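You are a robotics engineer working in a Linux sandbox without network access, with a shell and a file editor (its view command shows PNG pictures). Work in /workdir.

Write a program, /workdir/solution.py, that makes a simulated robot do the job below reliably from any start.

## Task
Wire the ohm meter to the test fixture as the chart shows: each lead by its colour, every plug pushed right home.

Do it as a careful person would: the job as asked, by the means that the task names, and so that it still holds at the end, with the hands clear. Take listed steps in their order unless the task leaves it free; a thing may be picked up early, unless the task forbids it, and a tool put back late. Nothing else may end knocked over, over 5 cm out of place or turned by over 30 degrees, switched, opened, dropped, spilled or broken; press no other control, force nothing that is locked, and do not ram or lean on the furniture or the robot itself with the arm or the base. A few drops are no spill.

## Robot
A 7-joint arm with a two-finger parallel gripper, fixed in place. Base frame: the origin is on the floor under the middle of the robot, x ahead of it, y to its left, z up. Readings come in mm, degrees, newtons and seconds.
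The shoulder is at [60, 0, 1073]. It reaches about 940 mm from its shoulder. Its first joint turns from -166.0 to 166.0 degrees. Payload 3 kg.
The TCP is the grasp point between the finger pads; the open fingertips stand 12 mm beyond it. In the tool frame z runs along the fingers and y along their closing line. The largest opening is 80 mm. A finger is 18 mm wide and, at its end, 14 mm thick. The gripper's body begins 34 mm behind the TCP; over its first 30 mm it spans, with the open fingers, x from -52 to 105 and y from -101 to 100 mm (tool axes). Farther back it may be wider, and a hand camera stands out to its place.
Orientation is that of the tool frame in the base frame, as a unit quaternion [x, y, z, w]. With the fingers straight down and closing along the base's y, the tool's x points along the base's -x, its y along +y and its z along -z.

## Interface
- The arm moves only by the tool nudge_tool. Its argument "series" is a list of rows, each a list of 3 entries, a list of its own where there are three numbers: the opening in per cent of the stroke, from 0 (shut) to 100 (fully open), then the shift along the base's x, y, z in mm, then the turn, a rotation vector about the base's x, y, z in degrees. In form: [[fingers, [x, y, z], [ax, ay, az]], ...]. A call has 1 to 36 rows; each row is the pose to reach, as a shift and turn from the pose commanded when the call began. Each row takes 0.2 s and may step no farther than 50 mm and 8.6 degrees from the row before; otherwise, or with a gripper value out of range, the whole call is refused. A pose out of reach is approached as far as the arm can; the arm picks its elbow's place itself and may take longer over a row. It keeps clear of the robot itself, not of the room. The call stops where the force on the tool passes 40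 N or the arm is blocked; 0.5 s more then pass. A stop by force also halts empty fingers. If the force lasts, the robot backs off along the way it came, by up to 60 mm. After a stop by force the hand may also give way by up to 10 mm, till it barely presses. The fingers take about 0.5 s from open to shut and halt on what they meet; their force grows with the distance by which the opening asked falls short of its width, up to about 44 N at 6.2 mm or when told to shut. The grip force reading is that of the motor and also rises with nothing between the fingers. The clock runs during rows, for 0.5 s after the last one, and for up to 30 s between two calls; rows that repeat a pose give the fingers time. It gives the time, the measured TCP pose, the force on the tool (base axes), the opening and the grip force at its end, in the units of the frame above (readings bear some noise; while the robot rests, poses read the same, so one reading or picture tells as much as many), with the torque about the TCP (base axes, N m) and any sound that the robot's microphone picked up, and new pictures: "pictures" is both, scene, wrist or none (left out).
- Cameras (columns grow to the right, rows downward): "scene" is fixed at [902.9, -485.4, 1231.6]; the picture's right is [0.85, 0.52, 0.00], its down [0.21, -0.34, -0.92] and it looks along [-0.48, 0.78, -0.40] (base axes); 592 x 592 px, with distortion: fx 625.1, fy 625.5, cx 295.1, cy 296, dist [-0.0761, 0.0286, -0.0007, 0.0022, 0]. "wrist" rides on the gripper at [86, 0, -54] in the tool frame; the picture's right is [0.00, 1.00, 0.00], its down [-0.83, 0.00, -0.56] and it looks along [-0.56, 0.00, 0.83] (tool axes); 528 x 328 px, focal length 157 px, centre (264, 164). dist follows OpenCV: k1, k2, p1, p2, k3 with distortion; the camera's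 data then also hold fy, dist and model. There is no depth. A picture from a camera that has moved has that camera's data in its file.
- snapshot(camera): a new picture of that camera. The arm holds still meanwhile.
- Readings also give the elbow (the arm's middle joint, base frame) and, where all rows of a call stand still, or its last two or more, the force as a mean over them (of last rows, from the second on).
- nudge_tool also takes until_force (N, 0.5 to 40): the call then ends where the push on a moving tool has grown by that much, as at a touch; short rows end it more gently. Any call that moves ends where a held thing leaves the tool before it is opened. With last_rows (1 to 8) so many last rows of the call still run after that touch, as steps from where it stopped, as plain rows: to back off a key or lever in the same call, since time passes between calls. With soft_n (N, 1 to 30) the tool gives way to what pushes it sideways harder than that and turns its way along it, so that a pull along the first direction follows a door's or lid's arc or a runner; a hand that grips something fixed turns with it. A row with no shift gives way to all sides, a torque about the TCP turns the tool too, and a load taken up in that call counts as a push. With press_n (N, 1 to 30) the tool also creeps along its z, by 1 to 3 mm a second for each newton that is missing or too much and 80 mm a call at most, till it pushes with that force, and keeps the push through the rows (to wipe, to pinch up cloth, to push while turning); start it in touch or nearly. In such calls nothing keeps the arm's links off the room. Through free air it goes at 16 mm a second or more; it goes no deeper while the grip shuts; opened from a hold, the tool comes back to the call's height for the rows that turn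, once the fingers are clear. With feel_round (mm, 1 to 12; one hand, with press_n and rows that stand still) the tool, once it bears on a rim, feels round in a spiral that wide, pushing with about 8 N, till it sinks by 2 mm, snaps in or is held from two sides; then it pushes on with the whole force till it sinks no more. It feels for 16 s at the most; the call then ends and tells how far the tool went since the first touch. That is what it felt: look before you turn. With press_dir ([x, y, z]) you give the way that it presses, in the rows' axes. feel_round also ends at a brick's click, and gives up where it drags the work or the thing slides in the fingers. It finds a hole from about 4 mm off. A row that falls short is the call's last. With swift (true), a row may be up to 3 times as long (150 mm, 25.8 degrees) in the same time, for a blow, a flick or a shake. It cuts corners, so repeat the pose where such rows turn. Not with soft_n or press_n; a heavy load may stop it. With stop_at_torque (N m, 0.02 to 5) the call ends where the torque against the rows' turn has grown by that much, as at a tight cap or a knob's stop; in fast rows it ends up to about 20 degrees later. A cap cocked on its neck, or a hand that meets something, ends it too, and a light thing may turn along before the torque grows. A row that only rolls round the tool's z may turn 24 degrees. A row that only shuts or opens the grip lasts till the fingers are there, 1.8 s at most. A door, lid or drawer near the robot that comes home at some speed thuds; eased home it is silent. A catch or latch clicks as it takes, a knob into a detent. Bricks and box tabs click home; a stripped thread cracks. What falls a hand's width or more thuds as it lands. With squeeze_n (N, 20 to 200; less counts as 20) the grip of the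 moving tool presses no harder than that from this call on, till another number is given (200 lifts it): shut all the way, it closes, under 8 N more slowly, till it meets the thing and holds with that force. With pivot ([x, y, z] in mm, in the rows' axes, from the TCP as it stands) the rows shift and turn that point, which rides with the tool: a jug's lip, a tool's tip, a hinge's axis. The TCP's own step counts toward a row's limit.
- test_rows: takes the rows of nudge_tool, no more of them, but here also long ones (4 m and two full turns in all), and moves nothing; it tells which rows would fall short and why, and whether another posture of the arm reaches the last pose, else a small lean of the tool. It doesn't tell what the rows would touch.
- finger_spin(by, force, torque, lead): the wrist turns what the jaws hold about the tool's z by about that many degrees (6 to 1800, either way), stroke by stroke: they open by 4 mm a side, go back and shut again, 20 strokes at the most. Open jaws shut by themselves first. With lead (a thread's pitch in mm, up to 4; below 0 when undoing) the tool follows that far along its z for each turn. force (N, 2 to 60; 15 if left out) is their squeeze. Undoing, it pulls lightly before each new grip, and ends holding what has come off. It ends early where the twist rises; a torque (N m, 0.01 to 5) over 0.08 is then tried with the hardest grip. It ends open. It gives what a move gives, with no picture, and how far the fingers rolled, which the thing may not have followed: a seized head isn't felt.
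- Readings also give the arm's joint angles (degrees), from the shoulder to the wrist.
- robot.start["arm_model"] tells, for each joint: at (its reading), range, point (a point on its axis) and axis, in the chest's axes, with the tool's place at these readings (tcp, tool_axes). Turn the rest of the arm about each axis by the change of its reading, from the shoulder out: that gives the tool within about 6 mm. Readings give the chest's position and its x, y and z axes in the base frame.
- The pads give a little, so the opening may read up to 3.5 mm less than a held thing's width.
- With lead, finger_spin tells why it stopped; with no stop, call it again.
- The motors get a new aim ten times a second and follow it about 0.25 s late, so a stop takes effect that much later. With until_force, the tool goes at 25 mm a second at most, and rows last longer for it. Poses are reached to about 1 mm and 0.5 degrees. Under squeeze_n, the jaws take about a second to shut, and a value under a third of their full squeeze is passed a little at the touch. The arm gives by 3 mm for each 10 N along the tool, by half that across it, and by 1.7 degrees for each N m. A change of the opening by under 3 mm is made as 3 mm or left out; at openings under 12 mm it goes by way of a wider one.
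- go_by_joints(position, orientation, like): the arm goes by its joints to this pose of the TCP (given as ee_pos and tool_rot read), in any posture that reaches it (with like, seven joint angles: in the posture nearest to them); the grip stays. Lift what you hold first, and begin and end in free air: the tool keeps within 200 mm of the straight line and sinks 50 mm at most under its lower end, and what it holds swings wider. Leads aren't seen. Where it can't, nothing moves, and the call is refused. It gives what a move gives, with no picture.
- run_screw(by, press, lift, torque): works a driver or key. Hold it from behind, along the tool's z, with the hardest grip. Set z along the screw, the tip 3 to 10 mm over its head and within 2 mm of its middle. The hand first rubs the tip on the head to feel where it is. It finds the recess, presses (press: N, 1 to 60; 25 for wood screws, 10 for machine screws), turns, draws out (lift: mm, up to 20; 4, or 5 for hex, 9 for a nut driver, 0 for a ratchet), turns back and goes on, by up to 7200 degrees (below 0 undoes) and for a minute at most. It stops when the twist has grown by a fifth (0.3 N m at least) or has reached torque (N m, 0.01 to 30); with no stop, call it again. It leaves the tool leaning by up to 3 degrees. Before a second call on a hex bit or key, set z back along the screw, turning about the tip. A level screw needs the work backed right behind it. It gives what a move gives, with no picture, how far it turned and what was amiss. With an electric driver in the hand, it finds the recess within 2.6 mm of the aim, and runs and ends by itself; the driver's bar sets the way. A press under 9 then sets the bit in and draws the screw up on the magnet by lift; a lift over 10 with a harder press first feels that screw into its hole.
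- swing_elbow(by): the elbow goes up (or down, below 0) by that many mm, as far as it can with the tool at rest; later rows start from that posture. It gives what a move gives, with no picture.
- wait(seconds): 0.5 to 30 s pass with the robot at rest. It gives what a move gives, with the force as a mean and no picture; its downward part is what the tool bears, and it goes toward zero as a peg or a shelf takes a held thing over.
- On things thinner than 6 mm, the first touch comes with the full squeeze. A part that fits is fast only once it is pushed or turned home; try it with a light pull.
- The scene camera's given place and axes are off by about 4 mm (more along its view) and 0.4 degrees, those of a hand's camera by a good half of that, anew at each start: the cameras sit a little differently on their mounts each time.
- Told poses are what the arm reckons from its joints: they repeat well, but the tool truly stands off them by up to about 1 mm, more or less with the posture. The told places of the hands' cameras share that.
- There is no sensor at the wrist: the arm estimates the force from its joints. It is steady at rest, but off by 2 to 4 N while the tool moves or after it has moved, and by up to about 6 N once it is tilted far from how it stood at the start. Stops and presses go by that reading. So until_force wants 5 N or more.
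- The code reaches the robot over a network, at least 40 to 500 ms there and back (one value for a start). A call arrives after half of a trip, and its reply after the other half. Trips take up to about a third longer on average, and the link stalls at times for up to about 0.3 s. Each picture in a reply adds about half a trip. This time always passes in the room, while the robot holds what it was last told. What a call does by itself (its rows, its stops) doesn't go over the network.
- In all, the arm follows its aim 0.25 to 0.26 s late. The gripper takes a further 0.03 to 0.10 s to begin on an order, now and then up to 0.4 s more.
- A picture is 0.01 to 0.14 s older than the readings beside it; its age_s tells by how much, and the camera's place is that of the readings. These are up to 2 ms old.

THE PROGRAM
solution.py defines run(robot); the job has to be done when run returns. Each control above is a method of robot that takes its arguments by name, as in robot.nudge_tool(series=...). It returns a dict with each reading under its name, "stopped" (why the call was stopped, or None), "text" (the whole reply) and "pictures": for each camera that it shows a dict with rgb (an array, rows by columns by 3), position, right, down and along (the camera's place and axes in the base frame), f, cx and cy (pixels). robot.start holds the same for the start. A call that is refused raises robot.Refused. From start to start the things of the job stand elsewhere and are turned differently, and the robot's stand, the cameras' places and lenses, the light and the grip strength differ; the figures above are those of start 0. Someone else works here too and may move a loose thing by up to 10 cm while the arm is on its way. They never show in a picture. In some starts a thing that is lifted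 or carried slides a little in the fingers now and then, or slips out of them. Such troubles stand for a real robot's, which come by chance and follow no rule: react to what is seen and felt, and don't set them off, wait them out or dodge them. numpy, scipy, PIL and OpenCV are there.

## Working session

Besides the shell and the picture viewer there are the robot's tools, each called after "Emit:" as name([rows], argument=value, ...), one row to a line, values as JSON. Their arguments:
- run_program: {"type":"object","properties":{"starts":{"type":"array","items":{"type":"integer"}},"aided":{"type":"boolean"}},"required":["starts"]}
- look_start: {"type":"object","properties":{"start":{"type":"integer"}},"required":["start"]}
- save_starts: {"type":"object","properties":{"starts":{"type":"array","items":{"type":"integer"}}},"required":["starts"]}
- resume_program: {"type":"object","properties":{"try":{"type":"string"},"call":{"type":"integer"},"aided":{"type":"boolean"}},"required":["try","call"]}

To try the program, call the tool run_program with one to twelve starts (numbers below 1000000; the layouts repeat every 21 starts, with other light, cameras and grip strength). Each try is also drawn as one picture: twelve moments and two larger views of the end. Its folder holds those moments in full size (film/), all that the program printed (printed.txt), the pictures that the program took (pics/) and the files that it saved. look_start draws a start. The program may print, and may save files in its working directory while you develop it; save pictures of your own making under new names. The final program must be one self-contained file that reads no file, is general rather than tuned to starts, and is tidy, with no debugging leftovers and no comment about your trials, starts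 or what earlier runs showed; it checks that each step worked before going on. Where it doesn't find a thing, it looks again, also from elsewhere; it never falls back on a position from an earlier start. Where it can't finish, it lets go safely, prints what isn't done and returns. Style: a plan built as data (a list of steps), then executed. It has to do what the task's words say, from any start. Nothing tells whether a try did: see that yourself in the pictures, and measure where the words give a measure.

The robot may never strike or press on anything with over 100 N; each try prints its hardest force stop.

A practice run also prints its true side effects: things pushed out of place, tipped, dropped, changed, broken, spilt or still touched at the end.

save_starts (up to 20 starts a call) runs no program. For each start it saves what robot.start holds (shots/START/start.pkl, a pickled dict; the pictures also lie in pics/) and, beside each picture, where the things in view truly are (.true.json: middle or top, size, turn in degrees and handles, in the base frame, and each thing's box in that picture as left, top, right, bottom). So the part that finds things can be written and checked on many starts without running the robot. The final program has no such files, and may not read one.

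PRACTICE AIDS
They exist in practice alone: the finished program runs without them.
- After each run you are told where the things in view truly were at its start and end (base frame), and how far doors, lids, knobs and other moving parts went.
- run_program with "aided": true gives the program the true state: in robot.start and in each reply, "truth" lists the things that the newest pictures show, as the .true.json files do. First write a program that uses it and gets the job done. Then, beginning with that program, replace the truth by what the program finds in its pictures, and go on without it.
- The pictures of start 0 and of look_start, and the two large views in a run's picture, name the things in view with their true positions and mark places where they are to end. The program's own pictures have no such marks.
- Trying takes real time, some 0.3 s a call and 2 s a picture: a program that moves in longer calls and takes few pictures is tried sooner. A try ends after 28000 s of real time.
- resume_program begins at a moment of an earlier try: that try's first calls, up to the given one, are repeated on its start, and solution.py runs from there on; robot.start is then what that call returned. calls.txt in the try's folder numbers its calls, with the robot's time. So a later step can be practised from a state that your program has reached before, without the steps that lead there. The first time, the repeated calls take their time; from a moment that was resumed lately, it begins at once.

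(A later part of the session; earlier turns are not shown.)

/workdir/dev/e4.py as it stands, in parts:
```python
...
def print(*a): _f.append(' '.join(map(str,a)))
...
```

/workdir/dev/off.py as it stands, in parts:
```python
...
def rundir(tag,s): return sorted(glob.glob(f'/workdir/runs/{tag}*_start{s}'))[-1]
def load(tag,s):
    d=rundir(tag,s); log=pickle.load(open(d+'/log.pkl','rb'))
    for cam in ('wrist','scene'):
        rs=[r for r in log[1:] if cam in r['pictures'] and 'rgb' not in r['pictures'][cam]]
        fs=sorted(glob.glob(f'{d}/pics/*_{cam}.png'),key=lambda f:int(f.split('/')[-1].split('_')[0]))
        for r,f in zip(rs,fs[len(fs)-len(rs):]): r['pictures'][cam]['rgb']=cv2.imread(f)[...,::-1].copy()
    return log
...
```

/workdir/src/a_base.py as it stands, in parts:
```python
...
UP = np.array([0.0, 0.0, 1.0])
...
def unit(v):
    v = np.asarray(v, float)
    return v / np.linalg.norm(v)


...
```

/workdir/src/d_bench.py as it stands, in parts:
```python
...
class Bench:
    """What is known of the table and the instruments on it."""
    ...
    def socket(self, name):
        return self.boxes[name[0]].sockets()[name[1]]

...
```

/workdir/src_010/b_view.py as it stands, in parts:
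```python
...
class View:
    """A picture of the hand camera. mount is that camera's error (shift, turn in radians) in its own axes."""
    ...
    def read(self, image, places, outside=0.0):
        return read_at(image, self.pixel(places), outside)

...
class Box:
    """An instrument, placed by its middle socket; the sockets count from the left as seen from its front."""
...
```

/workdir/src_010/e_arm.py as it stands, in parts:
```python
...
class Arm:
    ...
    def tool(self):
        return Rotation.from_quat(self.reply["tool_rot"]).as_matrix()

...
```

```bash
cd /workdir && cat src/g_grip.py src/h_pick.py
```

```text
# ---------------------------------------------------------------- grips

class Grip:
    """A way to take a lying plug. The fingers lean toward its pin; skew turns them off its line, roll about it."""

    def __init__(self, plug, level, lean, skew=0.0, roll=0.0):
        self.plug, self.lean, self.skew, self.roll = plug, lean, skew, roll
        self.ahead = towards(plug.heading + skew)
        self.tool = turn(self.ahead, roll) @ tool_axes(plug.heading + skew + 180, -lean)
        slant = np.radians(skew)
        self.opening = 8 + 2 * BARREL_RADIUS / abs(np.cos(slant)) + 22 * abs(np.tan(slant))
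        height = -(finger_points(self.opening) @ self.tool.T)[:, 2].min()
        pinch = plug.middle - (4 * plug.axis + 2 * self.ahead if lean else 0)
        self.place = at_height(pinch, level + height) - self.across * (height - BARREL_RADIUS) * np.tan(np.radians(roll))
        self.cost, self.clutter, self.posture = 0.0, 0.0, None

    @property
    def across(self):
        return np.cross(UP, self.ahead)

    @property
    def kind(self):
        return self.lean, self.skew, self.roll

    def hold(self, place, tool, level):
        """Where the plug is in the tool's axes once the fingers, at this pose, have shut and lined it up."""
        axis = self.ahead * np.sign(self.ahead @ self.plug.axis)
        middle = at_height(place + axis * ((self.plug.middle - place) @ axis), level + BARREL_RADIUS)
        return Plug(self.plug.colour, (middle - place) @ tool * [1, 0, 1], axis @ tool)

    def hand(self):
        return self.place + np.vstack([HAND, finger_points(self.opening)]) @ self.tool.T

    def footprint(self):
        """The places beside the plug that the fingers come down on and sweep as they shut."""
        reach = self.opening / 2 + FINGER_THICKNESS + 1
        local = corners(np.arange(-9, 10.1, 1.5), np.arange(-reach, reach + 0.1, 1.5), (0,))
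        places = at_height(self.place, self.plug.middle[2] - 2) + local @ np.array([self.ahead, self.across, UP])
        return places[abs((places - self.plug.middle) @ np.cross(UP, self.plug.axis)) > BARREL_RADIUS + 3.5]


# (lean, skew, roll): leaning grips let the plug be set in, upright ones only shift it on the table.
LEANING_GRIPS = [(LEAN, skew, 0) for skew in (0, 7, -7, 14, -14, 20, -20)]
UPRIGHT_GRIPS = [(0, flip + skew, roll) for flip in (0, 180) for skew in (0, 12, -12, 24, -24, 36, -36)
                 for roll in (0, 7, -7, 12, -12, 16, -16)]

CORD_GRIPS = [(0, flip + skew, roll) for flip in (0, 180) for skew in (0, 18, -18) for roll in (0, 7, -7)]


def usual_hold(colour):
    """Where a plug is, in the tool's axes, in a leaning grip."""
    grip = Grip(Plug(colour, BARREL_RADIUS * UP, towards(0.0)), 0.0, LEAN)
    return grip.hold(grip.place + 0.7 * UP, grip.tool, 0.0)


# ---------------------------------------------------------------- taking plugs off the table

class Picker(Scout):
    def __init__(self, robot):
        super().__init__(robot)
        self.last_seen = {}
        self.held, self.taken_at = None, None

    # ---- finding plugs

    def note_plugs(self, views):
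        for colour in COLOURS:
            self.last_seen[colour] = [plug for plug, _ in self.plugs_in(colour, views)]

    def plugs_in(self, colour, views):
        """(plug, view) for the lying plugs of a colour, each from the view that is nearest to it."""
        found = sorted(((plug, view) for view in views if view for plug in self.bench.find_plugs(colour, view)),
                       key=lambda f: np.linalg.norm(f[0].middle - f[1].place))
        kept = []
        for plug, view in found:
            if all(np.linalg.norm(plug.middle - other.middle) > 11 for other, _ in kept):
                kept.append((plug, view))
        return sorted(kept, key=lambda f: f[0].misfit)[:len(self.open_sockets(colour))]

    def search(self, colour):
        """Looks where the lead was seen last, then along the whole table."""
        bench, views = self.bench, []
        known = [(plug.middle - bench.middle) @ towards(bench.heading - 90) for plug in self.last_seen[colour]]
        for right in [np.mean(known) if known else 0.0] + sorted((-330, -110, 110, 330), key=lambda r: abs(r - sum(known))):
            views.append(self.table_view(right))
            found = self.plugs_in(colour, views)
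            if found:
                self.last_seen[colour] = [plug for plug, _ in found]
                return found
        raise Buried(f"no free {colour} plug is to be seen")

    def open_sockets(self, colour):
        return [socket for socket in self.wiring[colour] if socket not in self.bench.seated]

    # ---- taking a plug

    def best_grip(self, plug, view, kinds, near=None):
        """The grip of these kinds with most room for the hand and the fingers, or None."""
        grips = []
        for kind in kinds:
            grip = Grip(plug, self.bench.level, *kind)
            room = self.bench.clearance(grip.hand()).min()
            if room > (5 if grip.lean else 1.5):
                grip.clutter = self.bench.clutter(view, grip.footprint())
                grip.cost = (0.5 * abs(wrap(2 * grip.skew)) / 2 + 0.05 * grip.roll ** 2 + 2.5 * max(0, 8 - room)
                             + 0.4 * grip.clutter + 12 * (abs(grip.skew) > 90) + (6 if near is not None and near.kind != grip.kind else 0))
                grips.append(grip)
        reachable = []
        for grip in sorted(grips, key=lambda g: g.cost)[:8]:
            for cost, joints in self.postures(grip.place, grip.tool)[:3]:
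                if self.gaps(joints[None], wrist_only=True)[0] > 5:
                    grip.posture, grip.cost = joints, grip.cost + 0.3 * cost
                    reachable.append(grip)
                    break
            if len(reachable) == 3:
                break
        return min(reachable, key=lambda g: g.cost, default=None)

    def choose_grip(self, plug, view, near=None):
        leaning = self.best_grip(plug, view, LEANING_GRIPS, near)
        if leaning and leaning.clutter < 25:
            return leaning
        upright = self.best_grip(plug, view, UPRIGHT_GRIPS, near)
        if upright:
            upright.cost += 40
        return min(filter(None, (leaning, upright)), key=lambda g: g.cost, default=None)

    def hover(self, grip):
        """Brings the fingers over a plug and looks at it from there. Gives the grip as it then seems best."""
        arm, colour = self.arm, grip.plug.colour
        for _ in range(3):
            arm.set_fingers(max(grip.opening, FINGERS_AJAR))
            place = grip.place + HOVER * UP
            if not self.go(place, grip.tool, near=grip.posture):
                raise Trouble(f"there is no way to the {colour} plug")
            view = self.bench.prepare(arm.look())
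            plugs = self.bench.find_plugs(colour, view, grip.plug.middle, 110)
            if not plugs:
                self.last_seen[colour] = []
                raise Trouble(f"the {colour} plug is not where it was")
            plug = min(plugs, key=lambda p: np.linalg.norm(p.middle - grip.plug.middle))
            note("close", uv(self, plug), plug.misfit, "moved", np.linalg.norm(plug.middle - grip.plug.middle))  # dbg
            old, grip = grip, self.choose_grip(plug, view, grip)
            if grip is None:
                raise Buried(f"there is no room to take the {colour} plug")
            turned = Rotation.from_matrix(grip.tool @ old.tool.T).magnitude()
            if np.linalg.norm(grip.place - old.place) < 25 and turned < 0.4:
                return grip, view
        raise Trouble(f"the {colour} plug keeps moving")

    def lower(self, grip):
        arm = self.arm
        arm.opening = grip.opening
        if arm.line(grip.place + 45 * UP, grip.tool) or arm.line(grip.place + 16 * UP, grip.tool, step=10):
            raise Trouble(f"the way down to the {grip.plug.colour} plug is blocked")

    def touch_down(self, grip):
        """Comes down till the fingertips touch the table."""
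        arm = self.arm
        touched = arm.line(grip.place - 5 * UP, grip.tool, step=2.5, until_force=6)
        high = arm.place[2] - grip.place[2]
        if not touched or high > (2.8 if grip.lean else 4.8):
            note("take", grip.kind, "clutter", grip.clutter, "high", high)  # dbg
            raise Trouble(f"the fingers did not come down round the {grip.plug.colour} plug")
        arm.line(arm.place + 0.7 * UP)

    def pinch(self, grip):
        arm = self.arm
        self.touch_down(grip)
        arm.set_fingers(0)
        note("take", grip.kind, "clutter", grip.clutter, "high", arm.place[2] - grip.place[2], "width", arm.width)  # dbg
        if not (self.held_squarely() if grip.lean else 7 < arm.width < 20):
            arm.set_fingers(grip.opening)
            raise Trouble(f"the fingers did not get the {grip.plug.colour} plug squarely")
        self.hold(grip.hold(arm.place, arm.tool, self.bench.level))
        self.taken_at = arm.place, arm.tool, arm.joints

    def held_squarely(self):
        return 9.3 < self.arm.width < 11.8

    def hold(self, plug):
        self.held = plug
        self.carried = np.zeros((0, 3)) if plug is None else np.array([plug.tip])

    def check_hold(self):
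        if self.arm.width < 7:
            colour = self.held.colour
            self.hold(None)
            raise Trouble(f"the {colour} plug slipped out of the fingers")

    def look_at_hold(self):
        """Sees from the newest picture how far the plug has slid in a leaning grip."""
        self.check_hold()
        view, usual = View(self.arm.reply, self.arm.mount), usual_hold(self.held.colour)
        slide = barrel_end(view, usual.moved(view.tool, view.tcp))
        note("slide", slide, in_hand(self))  # dbg
        if slide is None or not -6.5 < slide < 5:
            raise Trouble(f"the {usual.colour} plug sits badly in the fingers")
        self.hold(usual.moved(np.eye(3), slide * usual.axis))

    def free_spot(self, grip, view):
        """Where to lay a plug that is held upright so that a leaning grip can take it."""
        arm, bench, plug, options = self.arm, self.bench, grip.plug, []
        shifts = corners(np.arange(-132, 133, 12), np.arange(-132, 133, 12), (0,))
        around = corners(np.arange(-24, 37, 3), np.arange(-30, 31, 2.5), (0,))
        middles = plug.middle + shifts
        trailing = np.degrees(np.arctan2(shifts @ np.cross(UP, plug.axis), 150 + shifts @ plug.axis))
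        for swing in np.arange(-75, 76, 15):
            axis = turn(UP, swing) @ plug.axis
            hand = Grip(Plug(plug.colour, plug.middle, axis), bench.level, LEAN).hand()
            room = bench.clearance(hand[None, ::2] + shifts[:, None]).min(1)
            good = (room > 15) & (bench.inside_edge(middles) > 45) & (bench.from_boxes(middles) > 55)
            area = middles[good, None] + around @ np.array([axis, np.cross(UP, axis), UP])
            own = (abs((area - plug.middle) @ np.cross(UP, plug.axis)) < 9) & (abs((area - plug.middle) @ plug.axis) < 45)
            cost = (2 * (view.read(view.busy, area, 0.3) * ~own).sum(1) + 0.25 * np.linalg.norm(shifts[good], axis=1)
                    + 0.4 * np.maximum(-shifts[good] @ plug.axis, 0) + 0.4 * abs(swing - trailing[good]))
            options += [(c, tuple(m), swing) for c, m in zip(cost, middles[good])]
        for cost, middle, swing in sorted(options)[:20]:
            tool = turn(UP, swing) @ turn(grip.ahead, -grip.roll) @ grip.tool
            place = np.array(middle) - tool @ self.held.middle
            if self.within_reach(place, tool):
                note("spot", np.array(middle) - plug.middle, swing, cost)  # dbg
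                return place, tool
        raise Trouble(f"there is no room to lay the {plug.colour} plug down")

    def within_reach(self, place, tool):
        """Whether the arm gets to a pose without a change of posture."""
        joints, miss = self.arm.kinematics.solve(place, tool, [self.arm.joints])
        return miss[0] < 1 and self.arm.kinematics.margins(joints).min() > 0.12 and self.gaps(joints, True)[0] > 5

    def shift(self, grip, view):
        """Carries a plug that is held upright to where there is room. Gives the leaning grip for it there."""
        arm, (place, tool) = self.arm, self.free_spot(grip, view)
        stopped = (arm.line(arm.place + 18 * UP, step=8) or arm.line(at_height(place, arm.place[2]), tool, step=15)
                   or arm.line(place + 6 * UP, tool, step=8))
        self.check_hold()
        if stopped:
            raise Trouble(f"the {grip.plug.colour} plug could not be carried: {stopped}")
        arm.line(place + 0.5 * UP, tool, step=2.5, until_force=6)
        laid = self.held.moved(arm.tool, arm.place)
        laid = Plug(laid.colour, at_height(laid.middle, self.bench.level + BARREL_RADIUS), at_height(laid.axis, 0))
        return Grip(laid, self.bench.level, LEAN)

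    def lean_over(self, grip):
        """Tips the hand into a leaning grip with the plug loose between the fingers, so that it can't roll off."""
        arm = self.arm
        if not (self.held_squarely() and self.held.axis[0] > 0 and self.within_reach(grip.place, grip.tool)):
            return False
        arm.set_fingers(17)
        self.hold(None)
        if arm.line(grip.place + 2.5 * UP, grip.tool):
            raise Trouble(f"the hand has no room to lean over the {grip.plug.colour} plug")
        self.pinch(grip)
        return True

    def let_go(self):
        self.arm.set_fingers(FINGERS_AJAR)
        self.hold(None)
        self.arm.line(self.arm.place + HOVER * UP, step=15)

    def pick_up(self, colour):
        """Ends with a plug of this colour in a leaning grip, a little over the table."""
        bench, found = self.bench, self.search(colour)
        grips = list(filter(None, (self.choose_grip(plug, view) for plug, view in found)))
        note("found", [(uv(self, p), round(p.misfit, 2)) for p, _ in found], [(g.kind, round(g.cost)) for g in grips])  # dbg
        if not grips:
            raise Buried(f"there is no room to take a {colour} plug")
        grip = min(grips, key=lambda g: 0.5 * g.cost + min(bench.from_boxes(g.plug.middle) - 30,
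                                                           bench.inside_edge(g.plug.middle), 70))
        self.last_seen[colour] = [plug for plug, _ in found if plug is not grip.plug] or [grip.plug]
        for _ in range(3):
            grip, view = self.hover(grip)
            self.lower(grip)
            self.pinch(grip)
            if grip.lean or self.lean_over(grip := self.shift(grip, view)):
                self.arm.line(self.arm.place + HOVER * UP, step=15, pictures="wrist")
                return self.look_at_hold()
            self.let_go()
        raise Trouble(f"the {colour} plug does not stay where it can be taken")

    def put_back(self):
        """Lays the plug in the hand down where it was taken."""
        arm, (place, tool, joints) = self.arm, self.taken_at
        arm.line(arm.place + HOVER * UP, step=15)
        if not (self.go(place + HOVER * UP, tool, near=joints) or self.go(place + HOVER * UP, tool)):
            raise Trouble(f"there is no way to put the {self.held.colour} plug back")
        arm.line(place + 24 * UP, tool, step=15)
        arm.line(place + 0.5 * UP, tool, step=3, until_force=10)

    # ---- freeing a lead

    def cord_grip(self, stretches, view, dislike):
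        """The best grip on the few stretches of cord that are disliked least, or None."""
        grips = [self.best_grip(stretch, view, CORD_GRIPS) for stretch in sorted(stretches, key=dislike)[:10]]
        return min(filter(None, grips), key=lambda grip: grip.cost + 0.4 * dislike(grip.plug), default=None)

    def open_table(self, view, near):
        """Places on the table with room round them, the best first."""
        bench = self.bench
        spots = at_height(near, bench.level) + corners(np.arange(-200, 201, 16), np.arange(-200, 201, 16), (0,))
        spots = spots[(bench.from_boxes(spots) > 100) & (bench.inside_edge(spots) > 60)]
        around = corners(np.arange(-42, 43, 3), np.arange(-42, 43, 3), (3,))
        cost = view.read(view.busy, spots[:, None] + around, 0.2).sum(1) + 0.15 * np.linalg.norm(spots - near, axis=1)
        return spots[np.argsort(cost)]

    def lay_out(self, colour, behind):
        """Takes a lead by its cord, about so far behind a plug, and lays that end out on open table."""
        arm, bench = self.arm, self.bench
        views = filter(None, (self.table_view(right) for right in (-300, 0, 300)))
        view, (stretches, lumps) = max(((v, bench.find_cords(colour, v)) for v in views), key=lambda f: len(f[1][0]))
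        plugged = [bench.socket(s) for s in self.wiring[colour] if s in bench.seated]

        def dislike(stretch):
            if len(lumps):
                return abs(np.linalg.norm(lumps - stretch.middle, axis=1).min() - behind)
            return -np.linalg.norm(stretch.middle - (plugged or [bench.middle])[0])

        grip = self.cord_grip(stretches, view, dislike)
        if grip and self.go(grip.place + HOVER * UP, grip.tool, near=grip.posture):
            close, first = bench.prepare(arm.look()), grip.plug.middle
            grip = self.cord_grip([s for s in bench.find_cords(colour, close)[0] if np.linalg.norm(s.middle - first) < 40],
                                  close, lambda stretch: np.linalg.norm(stretch.middle - first))
        if not (grip and self.go(grip.place + HOVER * UP, grip.tool, near=grip.posture)):
            raise Trouble(f"the {colour} cord can't be taken anywhere")
        self.lower(grip)
        self.touch_down(grip)
        arm.set_fingers(0)
        start = arm.place
        hanging = 45 + np.linalg.norm(lumps - start, axis=1).min() if len(lumps) else 2 * behind + 60
        note("cord", uv(self, grip.plug), grip.kind, grip.clutter, "lumps", len(lumps), "hanging", hanging, "width", arm.width)  # dbg
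        for spot in self.open_table(view, start)[:12]:
            end = at_height(spot + 0.7 * hanging * unit(at_height((plugged or [start])[0] - spot, 0)), start[2] + 60)
            path = [start + (hanging + 20) * UP, spot + (hanging + 30) * UP, end]
            if bench.from_boxes(end) > 45 and all(self.within_reach(p, arm.tool) for p in path):
                any(arm.line(p, step=12, until_force=10) for p in path)
                break
        self.last_seen[colour] = []
        self.let_go()
```

```bash
cd /workdir && cat src/c_leads.py src/d_bench.py src/d_chart.py
```

```text
# ---------------------------------------------------------------- leads in pictures

HUES = {"red": (1.0, 0.68), "yellow": (46.0, 0.74), "green": (133.0, 0.55), "blue": (223.0, 0.61)}
MISFITS = {"black": 0.16}


def tints_of(view, grey):
    """For each lead's colour, how much of each pixel it covers. grey is the table's colour in this picture."""
    image = view.rgb / np.asarray(grey, np.float32)
    hue, bright = cv2.cvtColor(image, cv2.COLOR_RGB2HSV)[..., 0], image.max(-1)
    saturation = (bright - image.min(-1)) / np.maximum(bright, 0.3)
    tints = {colour: np.clip((saturation / full - 0.15) / 0.7, 0, 1) * np.clip((26 - abs(wrap(hue - own))) / 8, 0, 1)
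             for colour, (own, full) in HUES.items()}
    around = np.minimum(cv2.morphologyEx(cv2.GaussianBlur(bright, (0, 0), 1), cv2.MORPH_CLOSE, np.ones((29, 29))), 1.2)
    dark = np.clip((0.82 - bright / np.maximum(around, 0.55)) / 0.36, 0, 1)
    tints["black"] = dark * np.clip((0.3 - saturation) / 0.12, 0, 1)
    return {colour: tint.astype(np.float32) for colour, tint in tints.items()}


class Plug:
    """middle is that of the barrel, axis points toward the pin."""

    def __init__(self, colour, middle, axis, misfit=1.0):
        self.colour, self.middle, self.axis, self.misfit = colour, np.array(middle, float), unit(axis), misfit

    @property
    def heading(self):
        return heading_of(self.axis)

    @property
    def tip(self):
        return self.middle + (BARREL_HALF + PIN_LENGTH) * self.axis

    def moved(self, rotation, shift):
        return Plug(self.colour, rotation @ self.middle + shift, rotation @ self.axis, self.misfit)

    def depth_in_outline(self, view, pixels):
        """How many pixels deep these pixels lie in the outline of the barrel and its strain relief."""
        side = unit(np.cross(self.axis, self.middle - view.place))
        angles = np.radians(np.arange(0, 360, 15.0))
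        ring = np.outer(np.cos(angles), side) + np.outer(np.sin(angles), np.cross(self.axis, side))
        ends = view.pixel(self.middle + np.outer([-BARREL_HALF, BARREL_HALF], self.axis))
        normals = towards(heading_of(ends[1] - ends[0]) + np.degrees(angles))[:, :2]
        along, depths = pixels @ normals.T, []
        for part in (((BARREL_HALF, BARREL_RADIUS), (-BARREL_HALF, BARREL_RADIUS)),
                     ((-BARREL_HALF + 1, 3.8), (-BARREL_HALF - RELIEF_LENGTH - 4, CORD_RADIUS))):
            rims = np.vstack([self.middle + s * self.axis + radius * ring for s, radius in part])
            depths.append(((view.pixel(rims) @ normals.T).max(0) - along).min(1))
        return np.maximum(*depths)


def fit_plug(guess, views, pose_of, spread):
    """Fits pose_of(x), with x about 0 give or take spread, to the plug's colour in the views."""
    x = np.zeros(len(spread) + 1)
    for _ in range(2):
        plug, data = pose_of(x[:-1]), []
        for view in views:
            ends = plug.middle + np.outer([-BARREL_HALF - RELIEF_LENGTH + 6, BARREL_HALF], plug.axis)
            near = view.hull((ends[:, None] + 7.5 * corners((-1, 1), (-1, 1), (-1, 1))).reshape(-1, 3), 1)
            rows, columns = np.nonzero(near & view.usable)
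            pixels = np.column_stack([columns, rows]).astype(float)
            others = sum(view.tints[c][rows, columns] for c in HUES if c != guess.colour)
            keep = (others < 0.25) & (plug.depth_in_outline(view, pixels) > -4) if len(rows) else rows > 0
            if keep.sum() > 60:
                data.append((view, pixels[keep], view.tints[guess.colour][rows, columns][keep]))
        if not data:
            return Plug(guess.colour, guess.middle, guess.axis)

        def misses(x):
            trial = pose_of(x[:-1])
            cover = [np.clip(0.5 + (trial.depth_in_outline(v, p) + x[-1]) / 2.0, 0, 1) - t for v, p, t in data]
            return np.concatenate(cover + [0.3 * x[:-1] / spread, 0.3 * x[-1:] / 0.3])

        result = optimize.least_squares(misses, x, loss="soft_l1", f_scale=0.3, diff_step=None, max_nfev=15,
                                        jac=lambda x: slopes(misses, x))
        x = result.x
    plug = pose_of(x[:-1])
    plug.misfit = float(np.abs(result.fun[:-len(x)]).mean())
    return plug


def slopes(function, x, step=0.05):
    base = function(x)
    return np.column_stack([(function(x + d) - base) / step for d in step * np.eye(len(x))])


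def fit_lying_plug(guess, views, free):
    """A plug that lies about level; free is how many mm it may be off the guessed height."""
    def pose_of(x):
        axis = towards(guess.heading + x[3]) + UP * np.tan(np.radians(x[4]))
        return Plug(guess.colour, guess.middle + x[:3], axis)
    return fit_plug(guess, views, pose_of, np.array([8.0, 8.0, free, 20.0, 2.0 * free]))


def barrel_end(view, plug):
    """How far ahead of where plug has it the front end of a held barrel shows, or None."""
    along = np.arange(-7.5, 17, 0.2)
    beside_pin = np.outer([-4.0, -3.2, 3.2, 4.0], np.cross(unit(plug.middle - view.place), plug.axis))
    profile = view.read(np.log(view.rgb + 0.1), plug.middle + (BARREL_HALF + along)[:, None, None] * plug.axis + beside_pin)
    slope = np.linalg.norm(ndimage.gaussian_filter1d(profile, 3.5, axis=0, order=1), axis=-1).mean(1) / 0.2
    edges = along[(slope == ndimage.maximum_filter1d(slope, 15)) & (slope > max(0.15, 0.45 * slope.max()))]
    return float(edges[0]) if len(edges) else None


def barrel_shapes(colour, cover, sheet):
    """Guesses at plugs in a level map of a colour: thick stretches with a cord at one end only, the best first."""
    def patch(along, across):
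        return corners(along, across, (0,))

    parts = [(patch((-10, -5, 0, 5, 10), (-3.5,)), 1), (patch((-10, -5, 0, 5, 10), (3.5,)), 1),
             (patch((-9, 0, 9), (-11, 11)), -0.5), (patch((22, 26, 30), (-4, 4)), -0.6),
             (patch((-21, -25, -30), (0,)), 0.3), (patch((-27, -31), (-7, 7)), -0.2)]
    headings = np.arange(0, 360, 6.0)
    frames = np.stack([towards(headings), towards(headings + 90), np.tile(UP, (len(headings), 1))], 1)
    thick = cv2.GaussianBlur(cover, (0, 0), 4 * sheet.scale)
    rows, columns = np.nonzero((thick == ndimage.maximum_filter(thick, int(15 * sheet.scale))) & (thick > 0.5))
    found = []
    for i in np.argsort(-thick[rows, columns])[:14]:
        middles = sheet.place([columns[i], rows[i]]) + corners(np.arange(-12, 13, 2), np.arange(-12, 13, 2), (0,))
        means = [read_at(cover, sheet.pixel(middles[:, None, None] + (points @ frames)[None])).mean(-1) * weight
                 for points, weight in parts]
        score = np.minimum(means[0], means[1]) + sum(means[2:])
        m, h = np.unravel_index(score.argmax(), score.shape)
        found.append((score[m, h], Plug(colour, middles[m], towards(headings[h]))))
    guesses = []
    for score, plug in sorted(found, key=lambda f: -f[0]):
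        if score > 0.6 and all(np.linalg.norm(plug.middle - other.middle) > 11 for other in guesses):
            guesses.append(plug)
    return guesses


# ---------------------------------------------------------------- the bench

def hand_points():
    """Points on the hand's body, on the block and the camera at its sides, and on the wrist."""
    body = [(side * x, y, z) for z, x in ((-34, 19), (-48, 23), (-64, 26), (-84, 30), (-104, 32))
            for side in (-1, 0, 1) for y in np.linspace(-102, 102, 21)]
    camera = [(x, y, z) for x, z in ((97, -46), (75, -60), (110, -67), (89, -81), (60, -86)) for y in (-14, 0, 14)]
    wrist = [(*(52 * towards(a)[:2]), z) for a in np.arange(0, 360, 45.0) for z in (-110, -150, -200)]
    return np.vstack([body, corners((-52, -38), (-14, 0, 14), (-44, -64, -84)), camera, wrist])


def finger_points(opening):
    sides = [corners((-9, 9), side * (opening / 2 + np.array(ys)), (z,))
             for side in (-1, 1) for z, ys in ((12, (0, 14)), (-6, (0, 15)), (-25, (8, 26)))]
    return np.vstack(sides)


HAND = hand_points()


class Bench:
    """What is known of the table and the instruments on it."""

    def __init__(self, boxes):
        self.boxes, self.seated = boxes, {}
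        self.grey, self.edge, self.inward = None, None, None
        self.felt_level = None

    @property
    def level(self):
        if self.felt_level is not None:
            return self.felt_level
        return float(np.mean([box.middle[2] for box in self.boxes.values()])) - BOX_HEIGHT - 1

    @property
    def heading(self):
        """From the front of the bench toward its back."""
        return self.boxes["meter"].heading + 90 if self.inward is None else heading_of(self.inward)

    @property
    def middle(self):
        return np.mean([box.middle for box in self.boxes.values()], 0)

    def spot(self, right, front, up=0.0):
        """A place told from the middle between the two rows of sockets, at the table's level."""
        return (at_height(self.middle, self.level + up)
                + right * towards(self.heading - 90) - front * towards(self.heading))

    def socket(self, name):
        return self.boxes[name[0]].sockets()[name[1]]

    def inside_edge(self, places):
        return (places - self.edge) @ self.inward

    def from_boxes(self, places):
        return np.minimum.reduce([box.distance(places) for box in self.boxes.values()])

    def clearance(self, places, plug_height=42.0):
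        """The distance from places to the boxes, the plugs that stand in them and the room behind the boxes."""
        gaps = [self.from_boxes(places)]
        for name in self.seated:
            offset = places - self.socket(name)
            gaps.append(np.hypot(np.linalg.norm(offset[..., :2], axis=-1),
                                 np.maximum(offset[..., 2] - plug_height, 0)) - BARREL_RADIUS)
        local = (places - self.boxes["fixture"].middle) @ self.boxes["fixture"].axes
        gaps.append(np.maximum.reduce([abs(local[..., 0]) - 60, 35 - local[..., 1], local[..., 2] - 24]))
        offset = places - self.spot(0, -BOX_BACK)
        gaps.append(np.maximum(-offset @ towards(self.heading), abs(offset @ towards(self.heading - 90)) - 300))
        return np.minimum.reduce(gaps)

    def prepare(self, view):
        """Gives a view its colour maps and the mask of what isn't hidden by the hand or the instruments."""
        hidden = np.zeros(view.open.shape, bool)
        for name, box in self.boxes.items():
            tops = [self.socket(s) + UP * 45 for s in self.seated if s[0] == name]
            outline = np.vstack([box.corners(1.5)] + tops)
            if ((outline - view.place) @ view.axes[:, 2]).max() > 10:
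                hidden |= view.hull(clipped(outline, view), 1)
        view.usable = (view.open > 0) & ~hidden
        view.table = view.usable.astype(np.float32)
        places = Sheet(self.spot(0, 110), self.heading - 90, 450, 70, 0.15).places().reshape(-1, 3)
        places = places[view.read(view.table, places) > 0.99]
        if len(places) > 60:
            self.grey = np.median(view.read(view.rgb, places), 0)
        view.tints = tints_of(view, self.grey)
        view.busy = np.clip(np.maximum.reduce(list(view.tints.values())) * 2 - 0.5, 0, 1) * view.table
        return view

    def find_edge(self, views):
        """The table's front edge: the first long straight step in brightness ahead of the instruments."""
        best = 0.0
        for heading in self.boxes["meter"].heading + np.arange(-20, 20.1, 0.5):
            sheet = Sheet(self.spot(0, 290), heading, 400, 190, 0.5)
            places, steps = sheet.places()[:, ::4], []
            for view in views:
                bright = np.log(view.read(view.rgb, places).mean(-1) + 0.05)
                shown = view.read(view.table, places) > 0.99
                steps.append(np.where(shown[4:] & shown[:-4], bright[4:] - bright[:-4], np.nan))
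            steps = np.hstack(steps)
            steps[np.isfinite(steps).mean(1) < 0.3] = 0
            profile = ndimage.gaussian_filter1d(abs(np.nanmedian(steps, 1)), 1)
            if profile.max() > best:
                best, peaks = profile.max(), profile == ndimage.maximum_filter1d(profile, 5)
                row = np.nonzero(peaks & (profile > 0.5 * best))[0].max() + 2
                edge = sheet.place([sheet.middle[0], row]), sheet.left
        if best < 0.04:
            return False
        self.edge, self.inward = edge
        return True

    def cover(self, view, colour, places):
        return view.read(view.tints[colour] * view.table, places)

    def clutter(self, view, places):
        """How many square mm of a grid of places, 1.5 mm apart, have a lead on them."""
        return 2.25 * float(view.read(view.busy, places).sum())

    def find_plugs(self, colour, view, centre=None, reach=260):
        """The plugs of a colour that lie on the table within reach of centre, or of the camera's foot."""
        centre = view.place if centre is None else centre
        sheet = Sheet(at_height(centre, self.level + BARREL_RADIUS), 0, reach, reach)
        places, plugs = sheet.places(), []
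        on_table = (self.inside_edge(places) > -12) & (self.from_boxes(places) > 2)
        cover = self.cover(view, colour, places) * on_table * (np.linalg.norm(places - centre, axis=-1) < 1.4 * reach)
        for guess in barrel_shapes(colour, cover.astype(np.float32), sheet)[:4]:
            plug = fit_lying_plug(guess, [view], 0.3)
            if (plug.misfit < MISFITS.get(colour, 0.085) and self.inside_edge(plug.middle) > 0
                    and self.from_boxes(plug.middle) > BARREL_RADIUS and self.cord_behind(plug, view)
                    and all(np.linalg.norm(plug.middle - other.middle) > 11 for other in plugs)):
                plugs.append(plug)
        return sorted(plugs, key=lambda plug: plug.misfit)

    def find_cords(self, colour, view):
        """Straight stretches of a cord on the table, each told like a plug, and the lumps of its colour."""
        sheet = Sheet(at_height(view.place, self.level + CORD_RADIUS), 0, 300, 300)
        places, headings = sheet.places(), np.arange(0, 180, 7.5)
        cover = (self.cover(view, colour, places) * (self.inside_edge(places) > 0)).astype(np.float32)
        thin, thick = cv2.GaussianBlur(cover, (0, 0), 1.5), cv2.GaussianBlur(cover, (0, 0), 4)
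        spots = places[(thin == ndimage.maximum_filter(thin, 11)) & (thin > 0.35) & (thick < 0.45)
                       & (self.inside_edge(places) > 12) & (self.from_boxes(places) > 25)]
        lumps = places[(thick == ndimage.maximum_filter(thick, 15)) & (thick > 0.6) & (self.from_boxes(places) > 4)]
        if len(spots) == 0:
            return [], lumps
        rays = towards(headings)[:, None] * np.arange(-14, 15, 2)[:, None]
        along = read_at(cover, sheet.pixel(spots[:, None, None] + rays)).mean(-1)
        return [Plug(colour, spot, towards(headings[a.argmax()])) for spot, a in zip(spots, along) if a.max() > 0.4], lumps

    def cord_behind(self, plug, view):
        """Whether the barrel has free table at its sides or a cord of its colour at its back."""
        side = np.cross(UP, plug.axis)
        sides = plug.middle + corners((-8, 0, 8), (-12, 12), (0,)) @ np.array([plug.axis, side, UP])
        return view.read(view.table, sides).mean() > 0.45 and view.read(view.tints[plug.colour], sides).mean() < 0.4


def clipped(places, view):
    """Points that span the part of the convex body places which lies ahead of the camera."""
    depth = (places - view.place) @ view.axes[:, 2] - 10
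    cuts = [places[a] + (places[b] - places[a]) * depth[a] / (depth[a] - depth[b])
            for a in np.nonzero(depth > 0)[0] for b in np.nonzero(depth <= 0)[0]]
    return np.vstack([places[depth > 0]] + cuts)


# ---------------------------------------------------------------- the chart

def socket_colours(view, meter):
    """For each lead's colour, the meter's socket that is ringed with it."""
    rings = meter.sockets()[:, None] + 8 * towards(np.arange(0, 360, 30.0))
    cover = [np.median(view.read(view.tints[colour], rings), 1) for colour in COLOURS]
    return dict(zip(COLOURS, optimize.linear_sum_assignment(cover, maximize=True)[1].tolist()))


def socket_labels(view, fixture):
    """Upright pictures of the figures behind the fixture's sockets, each ringed as on the chart."""
    labels = []
    for socket in fixture.sockets():
        sheet = Sheet(socket + 23 * fixture.axes[:, 1], fixture.heading, 13, 13, 3)
        light = view.read(view.rgb.mean(-1), sheet.places())[::-1]
        radius = np.linalg.norm(sheet.places() - sheet.centre, axis=-1)
        ground, figure = np.percentile(light[radius < 9.5], [30, 98])
        labels.append(((light - ground) / (figure - ground) * (radius < 9.5)
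                       + 0.35 * np.exp(-(radius - 11.5) ** 2)).astype(np.float32))
    return labels


def read_chart(view, bench, labels):
    """For each lead's colour, which of the labels stands at the end of its line on the chart. None if in doubt."""
    back, (rows, columns) = towards(bench.heading), np.indices((300, 700))
    places = (bench.middle + 190 * back + 70 * UP + (columns[..., None] - 350) * towards(bench.heading - 90)
              - (rows[..., None] - 150) * unit(UP + 0.5 * back))
    shown = view.read(view.table, places) > 0.99
    light = view.read(view.rgb.min(-1), places)
    paper = np.percentile(light[shown], 90)
    ink = np.clip(1 - light / paper, 0, 1).astype(np.float32)
    disc = cv2.getStructuringElement(cv2.MORPH_ELLIPSE, (13, 13))
    apart = np.clip(ink - cv2.morphologyEx(np.maximum(ink, ~shown), cv2.MORPH_OPEN, np.ones((9, 41))), 0, 1) * shown
    scores, grain = [], 0.01 * (np.indices((51, 130), np.float32).sum(0) % 2)
    for colour in COLOURS:
        dots = cv2.GaussianBlur(cv2.erode(view.read(view.tints[colour], places) * apart, disc), (0, 0), 3)
        row, column = np.unravel_index(dots.argmax(), dots.shape)
        along, slants = np.arange(20, 170), np.arange(-0.25, 0.25, 0.003)
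        lines = np.stack(np.broadcast_arrays(column + along, row + np.outer(slants, along)), -1)
        slant = slants[read_at(ink, lines).mean(1).argmax()]
        across, along = np.mgrid[-25:26, 150:280]
        strip = read_at(ink, np.stack([column + along, row + across + slant * along], -1)) + grain
        scores.append([max(cv2.matchTemplate(strip, cv2.resize(label, (size, size), interpolation=cv2.INTER_AREA),
                                             cv2.TM_CCOEFF_NORMED).max() for size in range(25, 43))
                       for label in labels])
    note("chart", (np.array(scores) * 100).round().astype(int).tolist())  # dbg
    readings = sorted(itertools.permutations(range(len(labels))), key=lambda order: -np.choose(order, np.transpose(scores)).sum())
    best, second = (np.choose(order, np.transpose(scores)) for order in readings[:2])
    return dict(zip(COLOURS, readings[0])) if best.min() > 0.62 and best.sum() - second.sum() > 0.12 else None
```

```bash
cd /workdir && cat src/e_arm.py src/f_look.py; cat dev/off.py dev/brief.py dev/t_hand.py dev/pics.py; nproc
```

```text
# ---------------------------------------------------------------- the arm

class Arm:
    """Moves in absolute poses, and keeps the newest readings."""

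    def __init__(self, robot):
        self.robot, self.reply = robot, robot.start
        self.kinematics = Kinematics(robot.start)
        self.opening, self.mount = STROKE, np.zeros(6)

    @property
    def place(self):
        return np.array(self.reply["ee_pos"], float)

    @property
    def tool(self):
        return Rotation.from_quat(self.reply["tool_rot"]).as_matrix()

    @property
    def joints(self):
        return np.radians(self.reply["joint angles"])

    @property
    def force(self):
        return np.array(self.reply["contact_force"], float)

    @property
    def width(self):
        return self.reply["width"]

    def nudge(self, poses, **options):
        place, tool, grip = self.place, self.tool, 100.0 * self.opening / STROKE
        rows = [[grip, (p - place).tolist(), Rotation.from_matrix(r @ tool.T).as_rotvec(degrees=True).tolist()]
                for p, r in poses]
        self.reply = self.robot.nudge_tool(series=rows, **options)
        return self.reply["stopped"]

    def stay(self, rows=1, **options):
        return self.nudge([(self.place, self.tool)] * rows, **options)

    def set_fingers(self, opening):
        if opening != self.opening:
            self.opening = opening
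            self.stay(2)

    def line(self, place, tool=None, step=25.0, **options):
        """Goes straight to a pose, step mm a row. Gives why it was stopped, or None."""
        start, first = self.place, self.tool
        twist = Rotation.from_matrix((first if tool is None else tool) @ first.T).as_rotvec()
        count = int(max(np.linalg.norm(place - start) / step, np.degrees(np.linalg.norm(twist)) / 6)) + 1
        poses = [(start + (place - start) * s, Rotation.from_rotvec(twist * s).as_matrix() @ first)
                 for s in np.arange(1, count + 1) / count]
        for i in range(0, count, 34):
            stopped = self.nudge(poses[i:i + 34], **options)
            if stopped:
                return stopped
        return None

    def relax(self):
        """Takes back the aim by as much as the arm has given way."""
        self.nudge([(self.place + GIVE * self.force * s, self.tool) for s in (0.5, 1.0)])

    def route(self, goal, place, gap):
        """Postures from here to goal whose TCP goes straight to place, or in an arch if it must."""
        start, shift = self.joints, place - self.place
        legs = int(max(np.degrees(abs(goal - start).max()) / 32, np.linalg.norm(shift) / 110)) + 1
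        for arch in (0, 40, 90, 160):
            s = np.linspace(0, 1, 4 * max(legs, 3 if arch else 1) + 1)
            line = self.place + np.outer(s, shift) + np.outer(arch * abs(np.sin(np.pi * s)) ** 0.7, UP)
            stops = self.kinematics.follow((start + np.outer(s, goal - start))[::4], line[::4])
            stops[0], stops[-1] = start, goal
            gaps = gap(np.column_stack([np.interp(s, s[::4], joint) for joint in stops.T]))
            if gaps.min() >= min(20, gaps[0] - 2, gaps[-1] - 2):
                return stops[1:]
        return None

    def travel(self, place, tool, goals, gap):
        """Goes by the joints to the first of the postures goals that has a free route. False if none has."""
        for goal in goals:
            stops = self.route(goal, place, gap)
            if stops is None:
                note("no route")  # dbg
                continue
            places, tools = self.kinematics.forward(stops)[:2]
            places[-1], tools[-1] = place, tool
            try:
                for p, r, q in zip(places, tools, stops):
                    self.reply = self.robot.go_by_joints(position=p.tolist(), like=np.degrees(q).tolist(),
                                                         orientation=Rotation.from_matrix(r).as_quat().tolist())
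                    if self.reply["stopped"]:
                        raise Trouble("the arm was stopped on its way: " + self.reply["stopped"])
            except self.robot.Refused as why:
                note("refused", why)  # dbg
                continue
            return True
        return False

    def look(self):
        self.stay(pictures="wrist")
        return View(self.reply, self.mount)


# ---------------------------------------------------------------- looking

class Scout:
    """Takes the arm round the bench and finds out where things are."""

    def __init__(self, robot):
        self.arm = Arm(robot)
        self.bench = None
        self.floor = robot.start["chest position"][2] - SHOULDER_HEIGHT
        self.sightings, self.wiring = [], {}
        self.carried = np.zeros((0, 3))

    def gaps(self, joints, wrist_only=False):
        """For each posture, how far the wrist, the hand and what it carries keep from everything."""
        tcp, tool, points, _ = self.arm.kinematics.forward(joints)
        shape = np.vstack([HAND, finger_points(self.arm.opening), self.carried])[:0 if wrist_only else None]
        places = np.concatenate([tcp[:, None] + shape @ tool.transpose(0, 2, 1), points[:, 5:6]], 1)
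        radius = np.append(np.zeros(len(shape)), WRIST_RADIUS)
        if self.bench is None:
            return (places[..., 2] - radius).min(1) - self.floor - 150
        return (np.minimum(self.bench.clearance(places), places[..., 2] - self.bench.level - 12) - radius).min(1)

    def postures(self, place, tool):
        return self.arm.kinematics.postures(place, tool, self.arm.joints, self.floor)

    def go(self, place, tool, near=None):
        """Travels to a pose, in a posture like near if that is given. False if there is no way."""
        if near is None:
            goals = [joints for _, joints in self.postures(place, tool)[:3]]
        else:
            goals, miss = self.arm.kinematics.solve(place, tool, [near])
            goals = goals[miss < 1]
        return self.arm.travel(place, tool, [q for q in goals if self.gaps(q[None])[0] > 3], self.gaps)

    def look_at(self, target, distance, heading, pitches):
        """A view of target from the first of these pitches that the arm can take, or None."""
        for pitch in pitches:
            back = UP * np.cos(np.radians(pitch)) - towards(heading) * np.sin(np.radians(pitch))
            if self.go(*camera_pose(target + distance * back, heading, pitch)):
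                return self.arm.look()
        return None

    def find_boxes(self):
        aim = where_the_colours_are(self.arm.robot.start["pictures"]["scene"], self.floor + 30)
        azimuth, boxes = 0.0 if aim is None else heading_of(aim - SHOULDER), {}
        for swing, reach in ((0, 620), (15, 520), (-20, 700), (45, 600), (-45, 600), (90, 600), (-90, 600)):
            target = at_height(SHOULDER + reach * towards(azimuth + swing), self.floor + BOX_HEIGHT)
            view = self.look_at(target, 350, azimuth + swing, (34, 44))
            boxes = {**(find_rows(view, self.floor + BOX_HEIGHT) if view else {}), **boxes}
            if len(boxes) == 2:
                return boxes
        raise Trouble("the meter and the fixture were not both found")

    def sight(self, view, name):
        """The sockets of a box that a view shows clearly, as sightings."""
        found = [(view, name, i, centre_of_disc(view, socket))
                 for i, socket in enumerate(self.bench.boxes[name].sockets()) if (name, i) not in self.bench.seated]
        return [sighting for sighting in found if sighting[3] is not None]

    def measure(self, view, names):
        """Adds a view to the fit of the boxes' places and the camera's mount. Gives the sockets seen of each."""
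        counts = []
        for name in names:
            seen = self.sight(view, name)
            if len(seen) < 3 and name in (rows := find_rows(view, self.bench.boxes[name].middle[2])):
                self.bench.boxes[name] = rows[name]
                seen = self.sight(view, name)
            self.sightings += seen
            counts.append(len(seen))
        if self.sightings:
            self.arm.mount = adjust(self.bench.boxes, self.sightings)
            view.remount(self.arm.mount)
        return counts

    def survey(self):
        """Finds the instruments and the table's edge."""
        self.arm.set_fingers(FINGERS_AJAR)
        self.bench = bench = Bench(self.find_boxes())
        for name in bench.boxes:
            for distance, pitches in ((170, (12, 24, 36)), (165, (58, 50))):
                view = self.look_at(bench.boxes[name].middle, distance, bench.heading, pitches)
                counts = view and self.measure(view, [name])
                note("survey", name, counts, bench.boxes[name].middle, bench.boxes[name].heading)  # dbg
            if sum(s[1] == name for s in self.sightings) < 4:
                raise Trouble(f"the {name}'s sockets could not be measured")
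        note("mount", self.arm.mount[:3], np.degrees(self.arm.mount[3:]) * 10)  # dbg
        views = [self.table_view(right) for right in (280, 0, -280)]
        if not bench.find_edge([view for view in views if view]):
            raise Trouble("the table's edge was not found")
        return views

    def read_wiring(self):
        """Finds, for each lead's colour, its socket on the meter and its socket on the fixture."""
        bench = self.bench
        tops = {name: next(s[0] for s in self.sightings if s[1] == name) for name in bench.boxes}
        for view in tops.values():
            view.remount(self.arm.mount)
        on_meter = socket_colours(bench.prepare(tops["meter"]), bench.boxes["meter"])
        labels = socket_labels(tops["fixture"], bench.boxes["fixture"])
        for right, distance in ((0, 260), (110, 240), (-110, 240), (50, 215), (0, 320)):
            view = self.look_at(bench.spot(right, -190, BOX_HEIGHT + 110), distance, bench.heading, (70, 64, 76))
            on_fixture = view and read_chart(bench.prepare(view), bench, labels)
            if on_fixture:
                self.wiring = {c: [("meter", on_meter[c]), ("fixture", on_fixture[c])] for c in COLOURS}
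                return
        raise Trouble("the chart could not be read")

    def table_view(self, right):
        view = self.look_at(self.bench.spot(right, 120), 250, self.bench.heading, (20, 30, 42))
        return view and self.bench.prepare(view)


import sys,glob,pickle,time
src=''.join(open(f).read() for f in sorted(glob.glob('/workdir/src/*.py')))
def note(*a): pass
def keep(*a): pass
exec(src)
np.set_printoptions(precision=1,suppress=True,linewidth=200)
def rundir(tag,s): return sorted(glob.glob(f'/workdir/runs/{tag}*_start{s}'))[-1]
def load(tag,s):
    d=rundir(tag,s); log=pickle.load(open(d+'/log.pkl','rb'))
    for cam in ('wrist','scene'):
        rs=[r for r in log[1:] if cam in r['pictures'] and 'rgb' not in r['pictures'][cam]]
        fs=sorted(glob.glob(f'{d}/pics/*_{cam}.png'),key=lambda f:int(f.split('/')[-1].split('_')[0]))
        for r,f in zip(rs,fs[len(fs)-len(rs):]): r['pictures'][cam]['rgb']=cv2.imread(f)[...,::-1].copy()
    return log
class Fake:
    def __init__(s,start): s.start=start
def replay_survey(log):
    """rebuilds the bench from a survey log whose last pictures are: 4 box views, 3 table views, chart"""
    sc=Scout(Fake(log[0])); L=log[1:]; boxes={}
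    while len(boxes)<2:
        boxes={**find_rows(View(L.pop(0),np.zeros(6)),795),**boxes}
    sc.bench=Bench(boxes)
    for name in boxes:
        for k in range(2): sc.measure(View(L.pop(0),sc.arm.mount),[name])
    views=[sc.bench.prepare(View(L.pop(0),sc.arm.mount)) for _ in range(3)]
    sc.bench.find_edge(views)
    return sc,views,L
def topdown(bench,views,scale=0.8,z=4):
    sheet=Sheet(bench.spot(0,110,z),bench.heading-90,600,200,scale); P=sheet.places()
    d=np.array([np.linalg.norm(P-v.place,axis=-1)+1e4*~v.shows(P) for v in views]); im=np.array([v.read(v.rgb,P) for v in views])
    im=np.take_along_axis(im,d.argmin(0)[None,...,None],0)[0]
    return sheet,np.ascontiguousarray((np.clip(im,0,1)*255).astype(np.uint8))
"""brief.py tag starts: prints only the connect blocks in which something was amiss"""
import sys,glob,re
for s in sys.argv[2].split(','):
    d=sorted(glob.glob(f'/workdir/runs/{sys.argv[1]}*_start{s}'))[-1]
    blocks=open(d+'/dbg.txt').read().split('\n== ')[1:]
    print('--- start',s,len(blocks),'blocks')
    for b in blocks:
        if re.search('TROUBLE|no snap|stir|Traceback|limit|refused|lay False',b) or len(sys.argv)>3:
            L=[l.strip() for l in b.split('\n') if not l.startswith(('lay True','end:')) or '#' in l]
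            t=' | '.join(L); t=re.sub(r'(\d\.\d)\d',r'\1',t); t=re.sub(r' +',' ',t).replace(', ',',').replace("'",'')
            t=t.replace('truth: right/back/up','T').replace('clutter','cl').replace('it sank and bears again,or is he','sank').replace('the force on the tool changed by','')
            print('==',t[:int(sys.argv[4]) if len(sys.argv)>4 else 900])
exec(open('/workdir/dev/off.py').read())
import re
def barrel_end(view, plug):
    along = np.arange(-7.5, 17, 0.2)
    places = (plug.middle + (BARREL_HALF + along)[:, None, None] * plug.axis
              + np.array([-4.0, -3.2, 3.2, 4.0])[:, None] * np.cross(unit(plug.middle - view.place), plug.axis))
    profile = view.read(np.log(view.rgb + 0.1), places)
    slope = np.linalg.norm(ndimage.gaussian_filter1d(profile, 3.5, axis=0, order=1), axis=-1).mean(1) / 0.2
    peaks = np.nonzero((slope == ndimage.maximum_filter1d(slope, 15)) & (slope > max(0.15, 0.45 * slope.max())))[0]
    return (float(along[peaks[0]]),slope[peaks[0]],slope[:max(peaks[0]-12,1)].max()) if len(peaks) else None
g=Grip(Plug('red',BARREL_RADIUS*UP,towards(0.0)),0.0,LEAN); nominal=g.hold(g.place+0.7*UP,g.tool,0.0)
E=[]
for tag,s in [('009',0),('009',1),('009',2),('010',0),('010',1),('010',3),('010',4)]:
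    log=load(tag,s); sc,views,L=replay_survey(log); row=[]
    for i,r in enumerate(log):
        if 'wrist' in r['pictures'] and 8<r['width']<13:
            v=View(r,sc.arm.mount); p=nominal.moved(v.tool,v.tcp)
            T=[t for t in r['truth'] if 'plug' in t['name']]; t=min(T,key=lambda t:np.linalg.norm(np.array(t['centre'])-p.middle))
            true=(np.array(t['centre'])-p.middle)@p.axis-4
            e=barrel_end(v,p); up=abs(p.axis[2])>0.9
            row.append(e and e[0]-true); E.append((tag,s,i,t['name'],true,e,up))
    row=np.array(row,float); print(tag,s,len(row),'median',np.nanmedian(row).round(2),'mad',np.nanmedian(abs(row-np.nanmedian(row))).round(2))
for x in E:
    if x[5] is None or abs(x[5][0]-x[4]+0.8)>1.6 or x[5][1]<0.25: print(x[:4],round(x[4],1),np.array(x[5])*[1,10,10] if x[5] else None)
for up in (0,1):
    d=np.array([x[5][0]-x[4] for x in E if x[5] and x[6]==up]); print(up,np.median(d).round(2),np.median(abs(d-np.median(d))).round(2))
"""pics.py run:start:n,n[:w|s|z] ... -> view/a.png"""
exec(open('/workdir/dev/off.py').read())
tiles=[]
for a in sys.argv[1:]:
    p=a.split(':'); log=load(p[0],p[1])
    for c in p[2].split(','):
        for k in (p[3] if len(p)>3 else 'w'):
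            r=log[int(c)]; j=r['pictures']['scene' if k=='s' else 'wrist']; im=j['rgb']
            if k=='s':
                P=np.array([470,450,800])-j['position']; z=P@j['along']
                x,y=j['cx']+j['f']*(P@j['right'])/z,j['cy']+j['f']*(P@j['down'])/z
                im=cv2.warpAffine(im,np.array([[1.6,0,264-1.6*x],[0,1.6,164-1.6*y]]),(528,328),flags=cv2.INTER_CUBIC)
            if k=='z': im=cv2.resize(im[100:224,164:364],(528,328),interpolation=cv2.INTER_CUBIC)
            im=np.ascontiguousarray(im); cv2.putText(im,f"{p[1]}:{c}",(4,14),0,0.5,(255,0,255)); tiles.append(im)
cols=min(3,len(tiles)) if len(tiles)!=4 else 2
while len(tiles)%cols: tiles.append(tiles[0]*0)
cv2.imwrite('/workdir/view/a.png',np.vstack([np.hstack(tiles[i:i+cols]) for i in range(0,len(tiles),cols)])[...,::-1])
2
```

```bash
cd /workdir && cat > dev/t_stand.py <<'EOF'
exec(open('/workdir/dev/off.py').read())
log=load('012',4); st=pickle.load(open(rundir('012',4)+'/states.pkl','rb')); s=st[max(st)]
bench=Bench({n:Box(*x) for n,x in s['boxes'].items()}); mount=s['mount']
tiles=[]
for i in [21,30,51,60,65,74,98,107,112,121]:
    r=log[i]; v=View(r,mount)
    S=[(n,k) for n in bench.boxes for k in range(5)]
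    sock=min(S,key=lambda q:np.linalg.norm((bench.socket(q)-(v.tcp+32*v.tool[:,2]))[:2])); p=bench.socket(sock)
    side=unit(np.cross(p-v.place,UP)); toward=np.cross(side,UP)
    # front surface map
    hs=np.arange(42,-8,-0.2); ls=np.arange(-14,14,0.2)
    P=p+hs[:,None,None]*UP+ls[None,:,None]*side+np.sqrt(np.clip(36-ls**2,0,None))[None,:,None]*toward
    im=(np.clip(v.read(v.rgb,P),0,1)*255).astype(np.uint8).copy()
    for h in (0,30): im[int((42-h)/0.2),::6]=(255,0,255)
    tiles.append(im); print(i,sock,(v.place-p),np.linalg.norm(v.place-p).round(0))
cv2.imwrite('view/a.png',np.hstack(tiles)[...,::-1])
EOF
python3 dev/t_stand.py
```

```text
21 ('fixture', 2) [-84.9 -94.1   7.6] 127.0
30 ('meter', 4) [-108.5  -69.9    6.6] 129.0
51 ('meter', 0) [-91.1 -89.7   7. ] 128.0
60 ('fixture', 1) [ -65.1 -110.    10.1] 128.0
65 ('meter', 3) [-106.7  -70.7    6.3] 128.0
74 ('fixture', 4) [-86.7 -95.6   8.1] 129.0
98 ('fixture', 0) [ -66.9 -110.1    3.8] 129.0
107 ('meter', 1) [-91.7 -90.2  12. ] 129.0
112 ('fixture', 3) [-86.2 -94.5   7.1] 128.0
121 ('meter', 2) [-107.2  -69.9    8.8] 128.0
```

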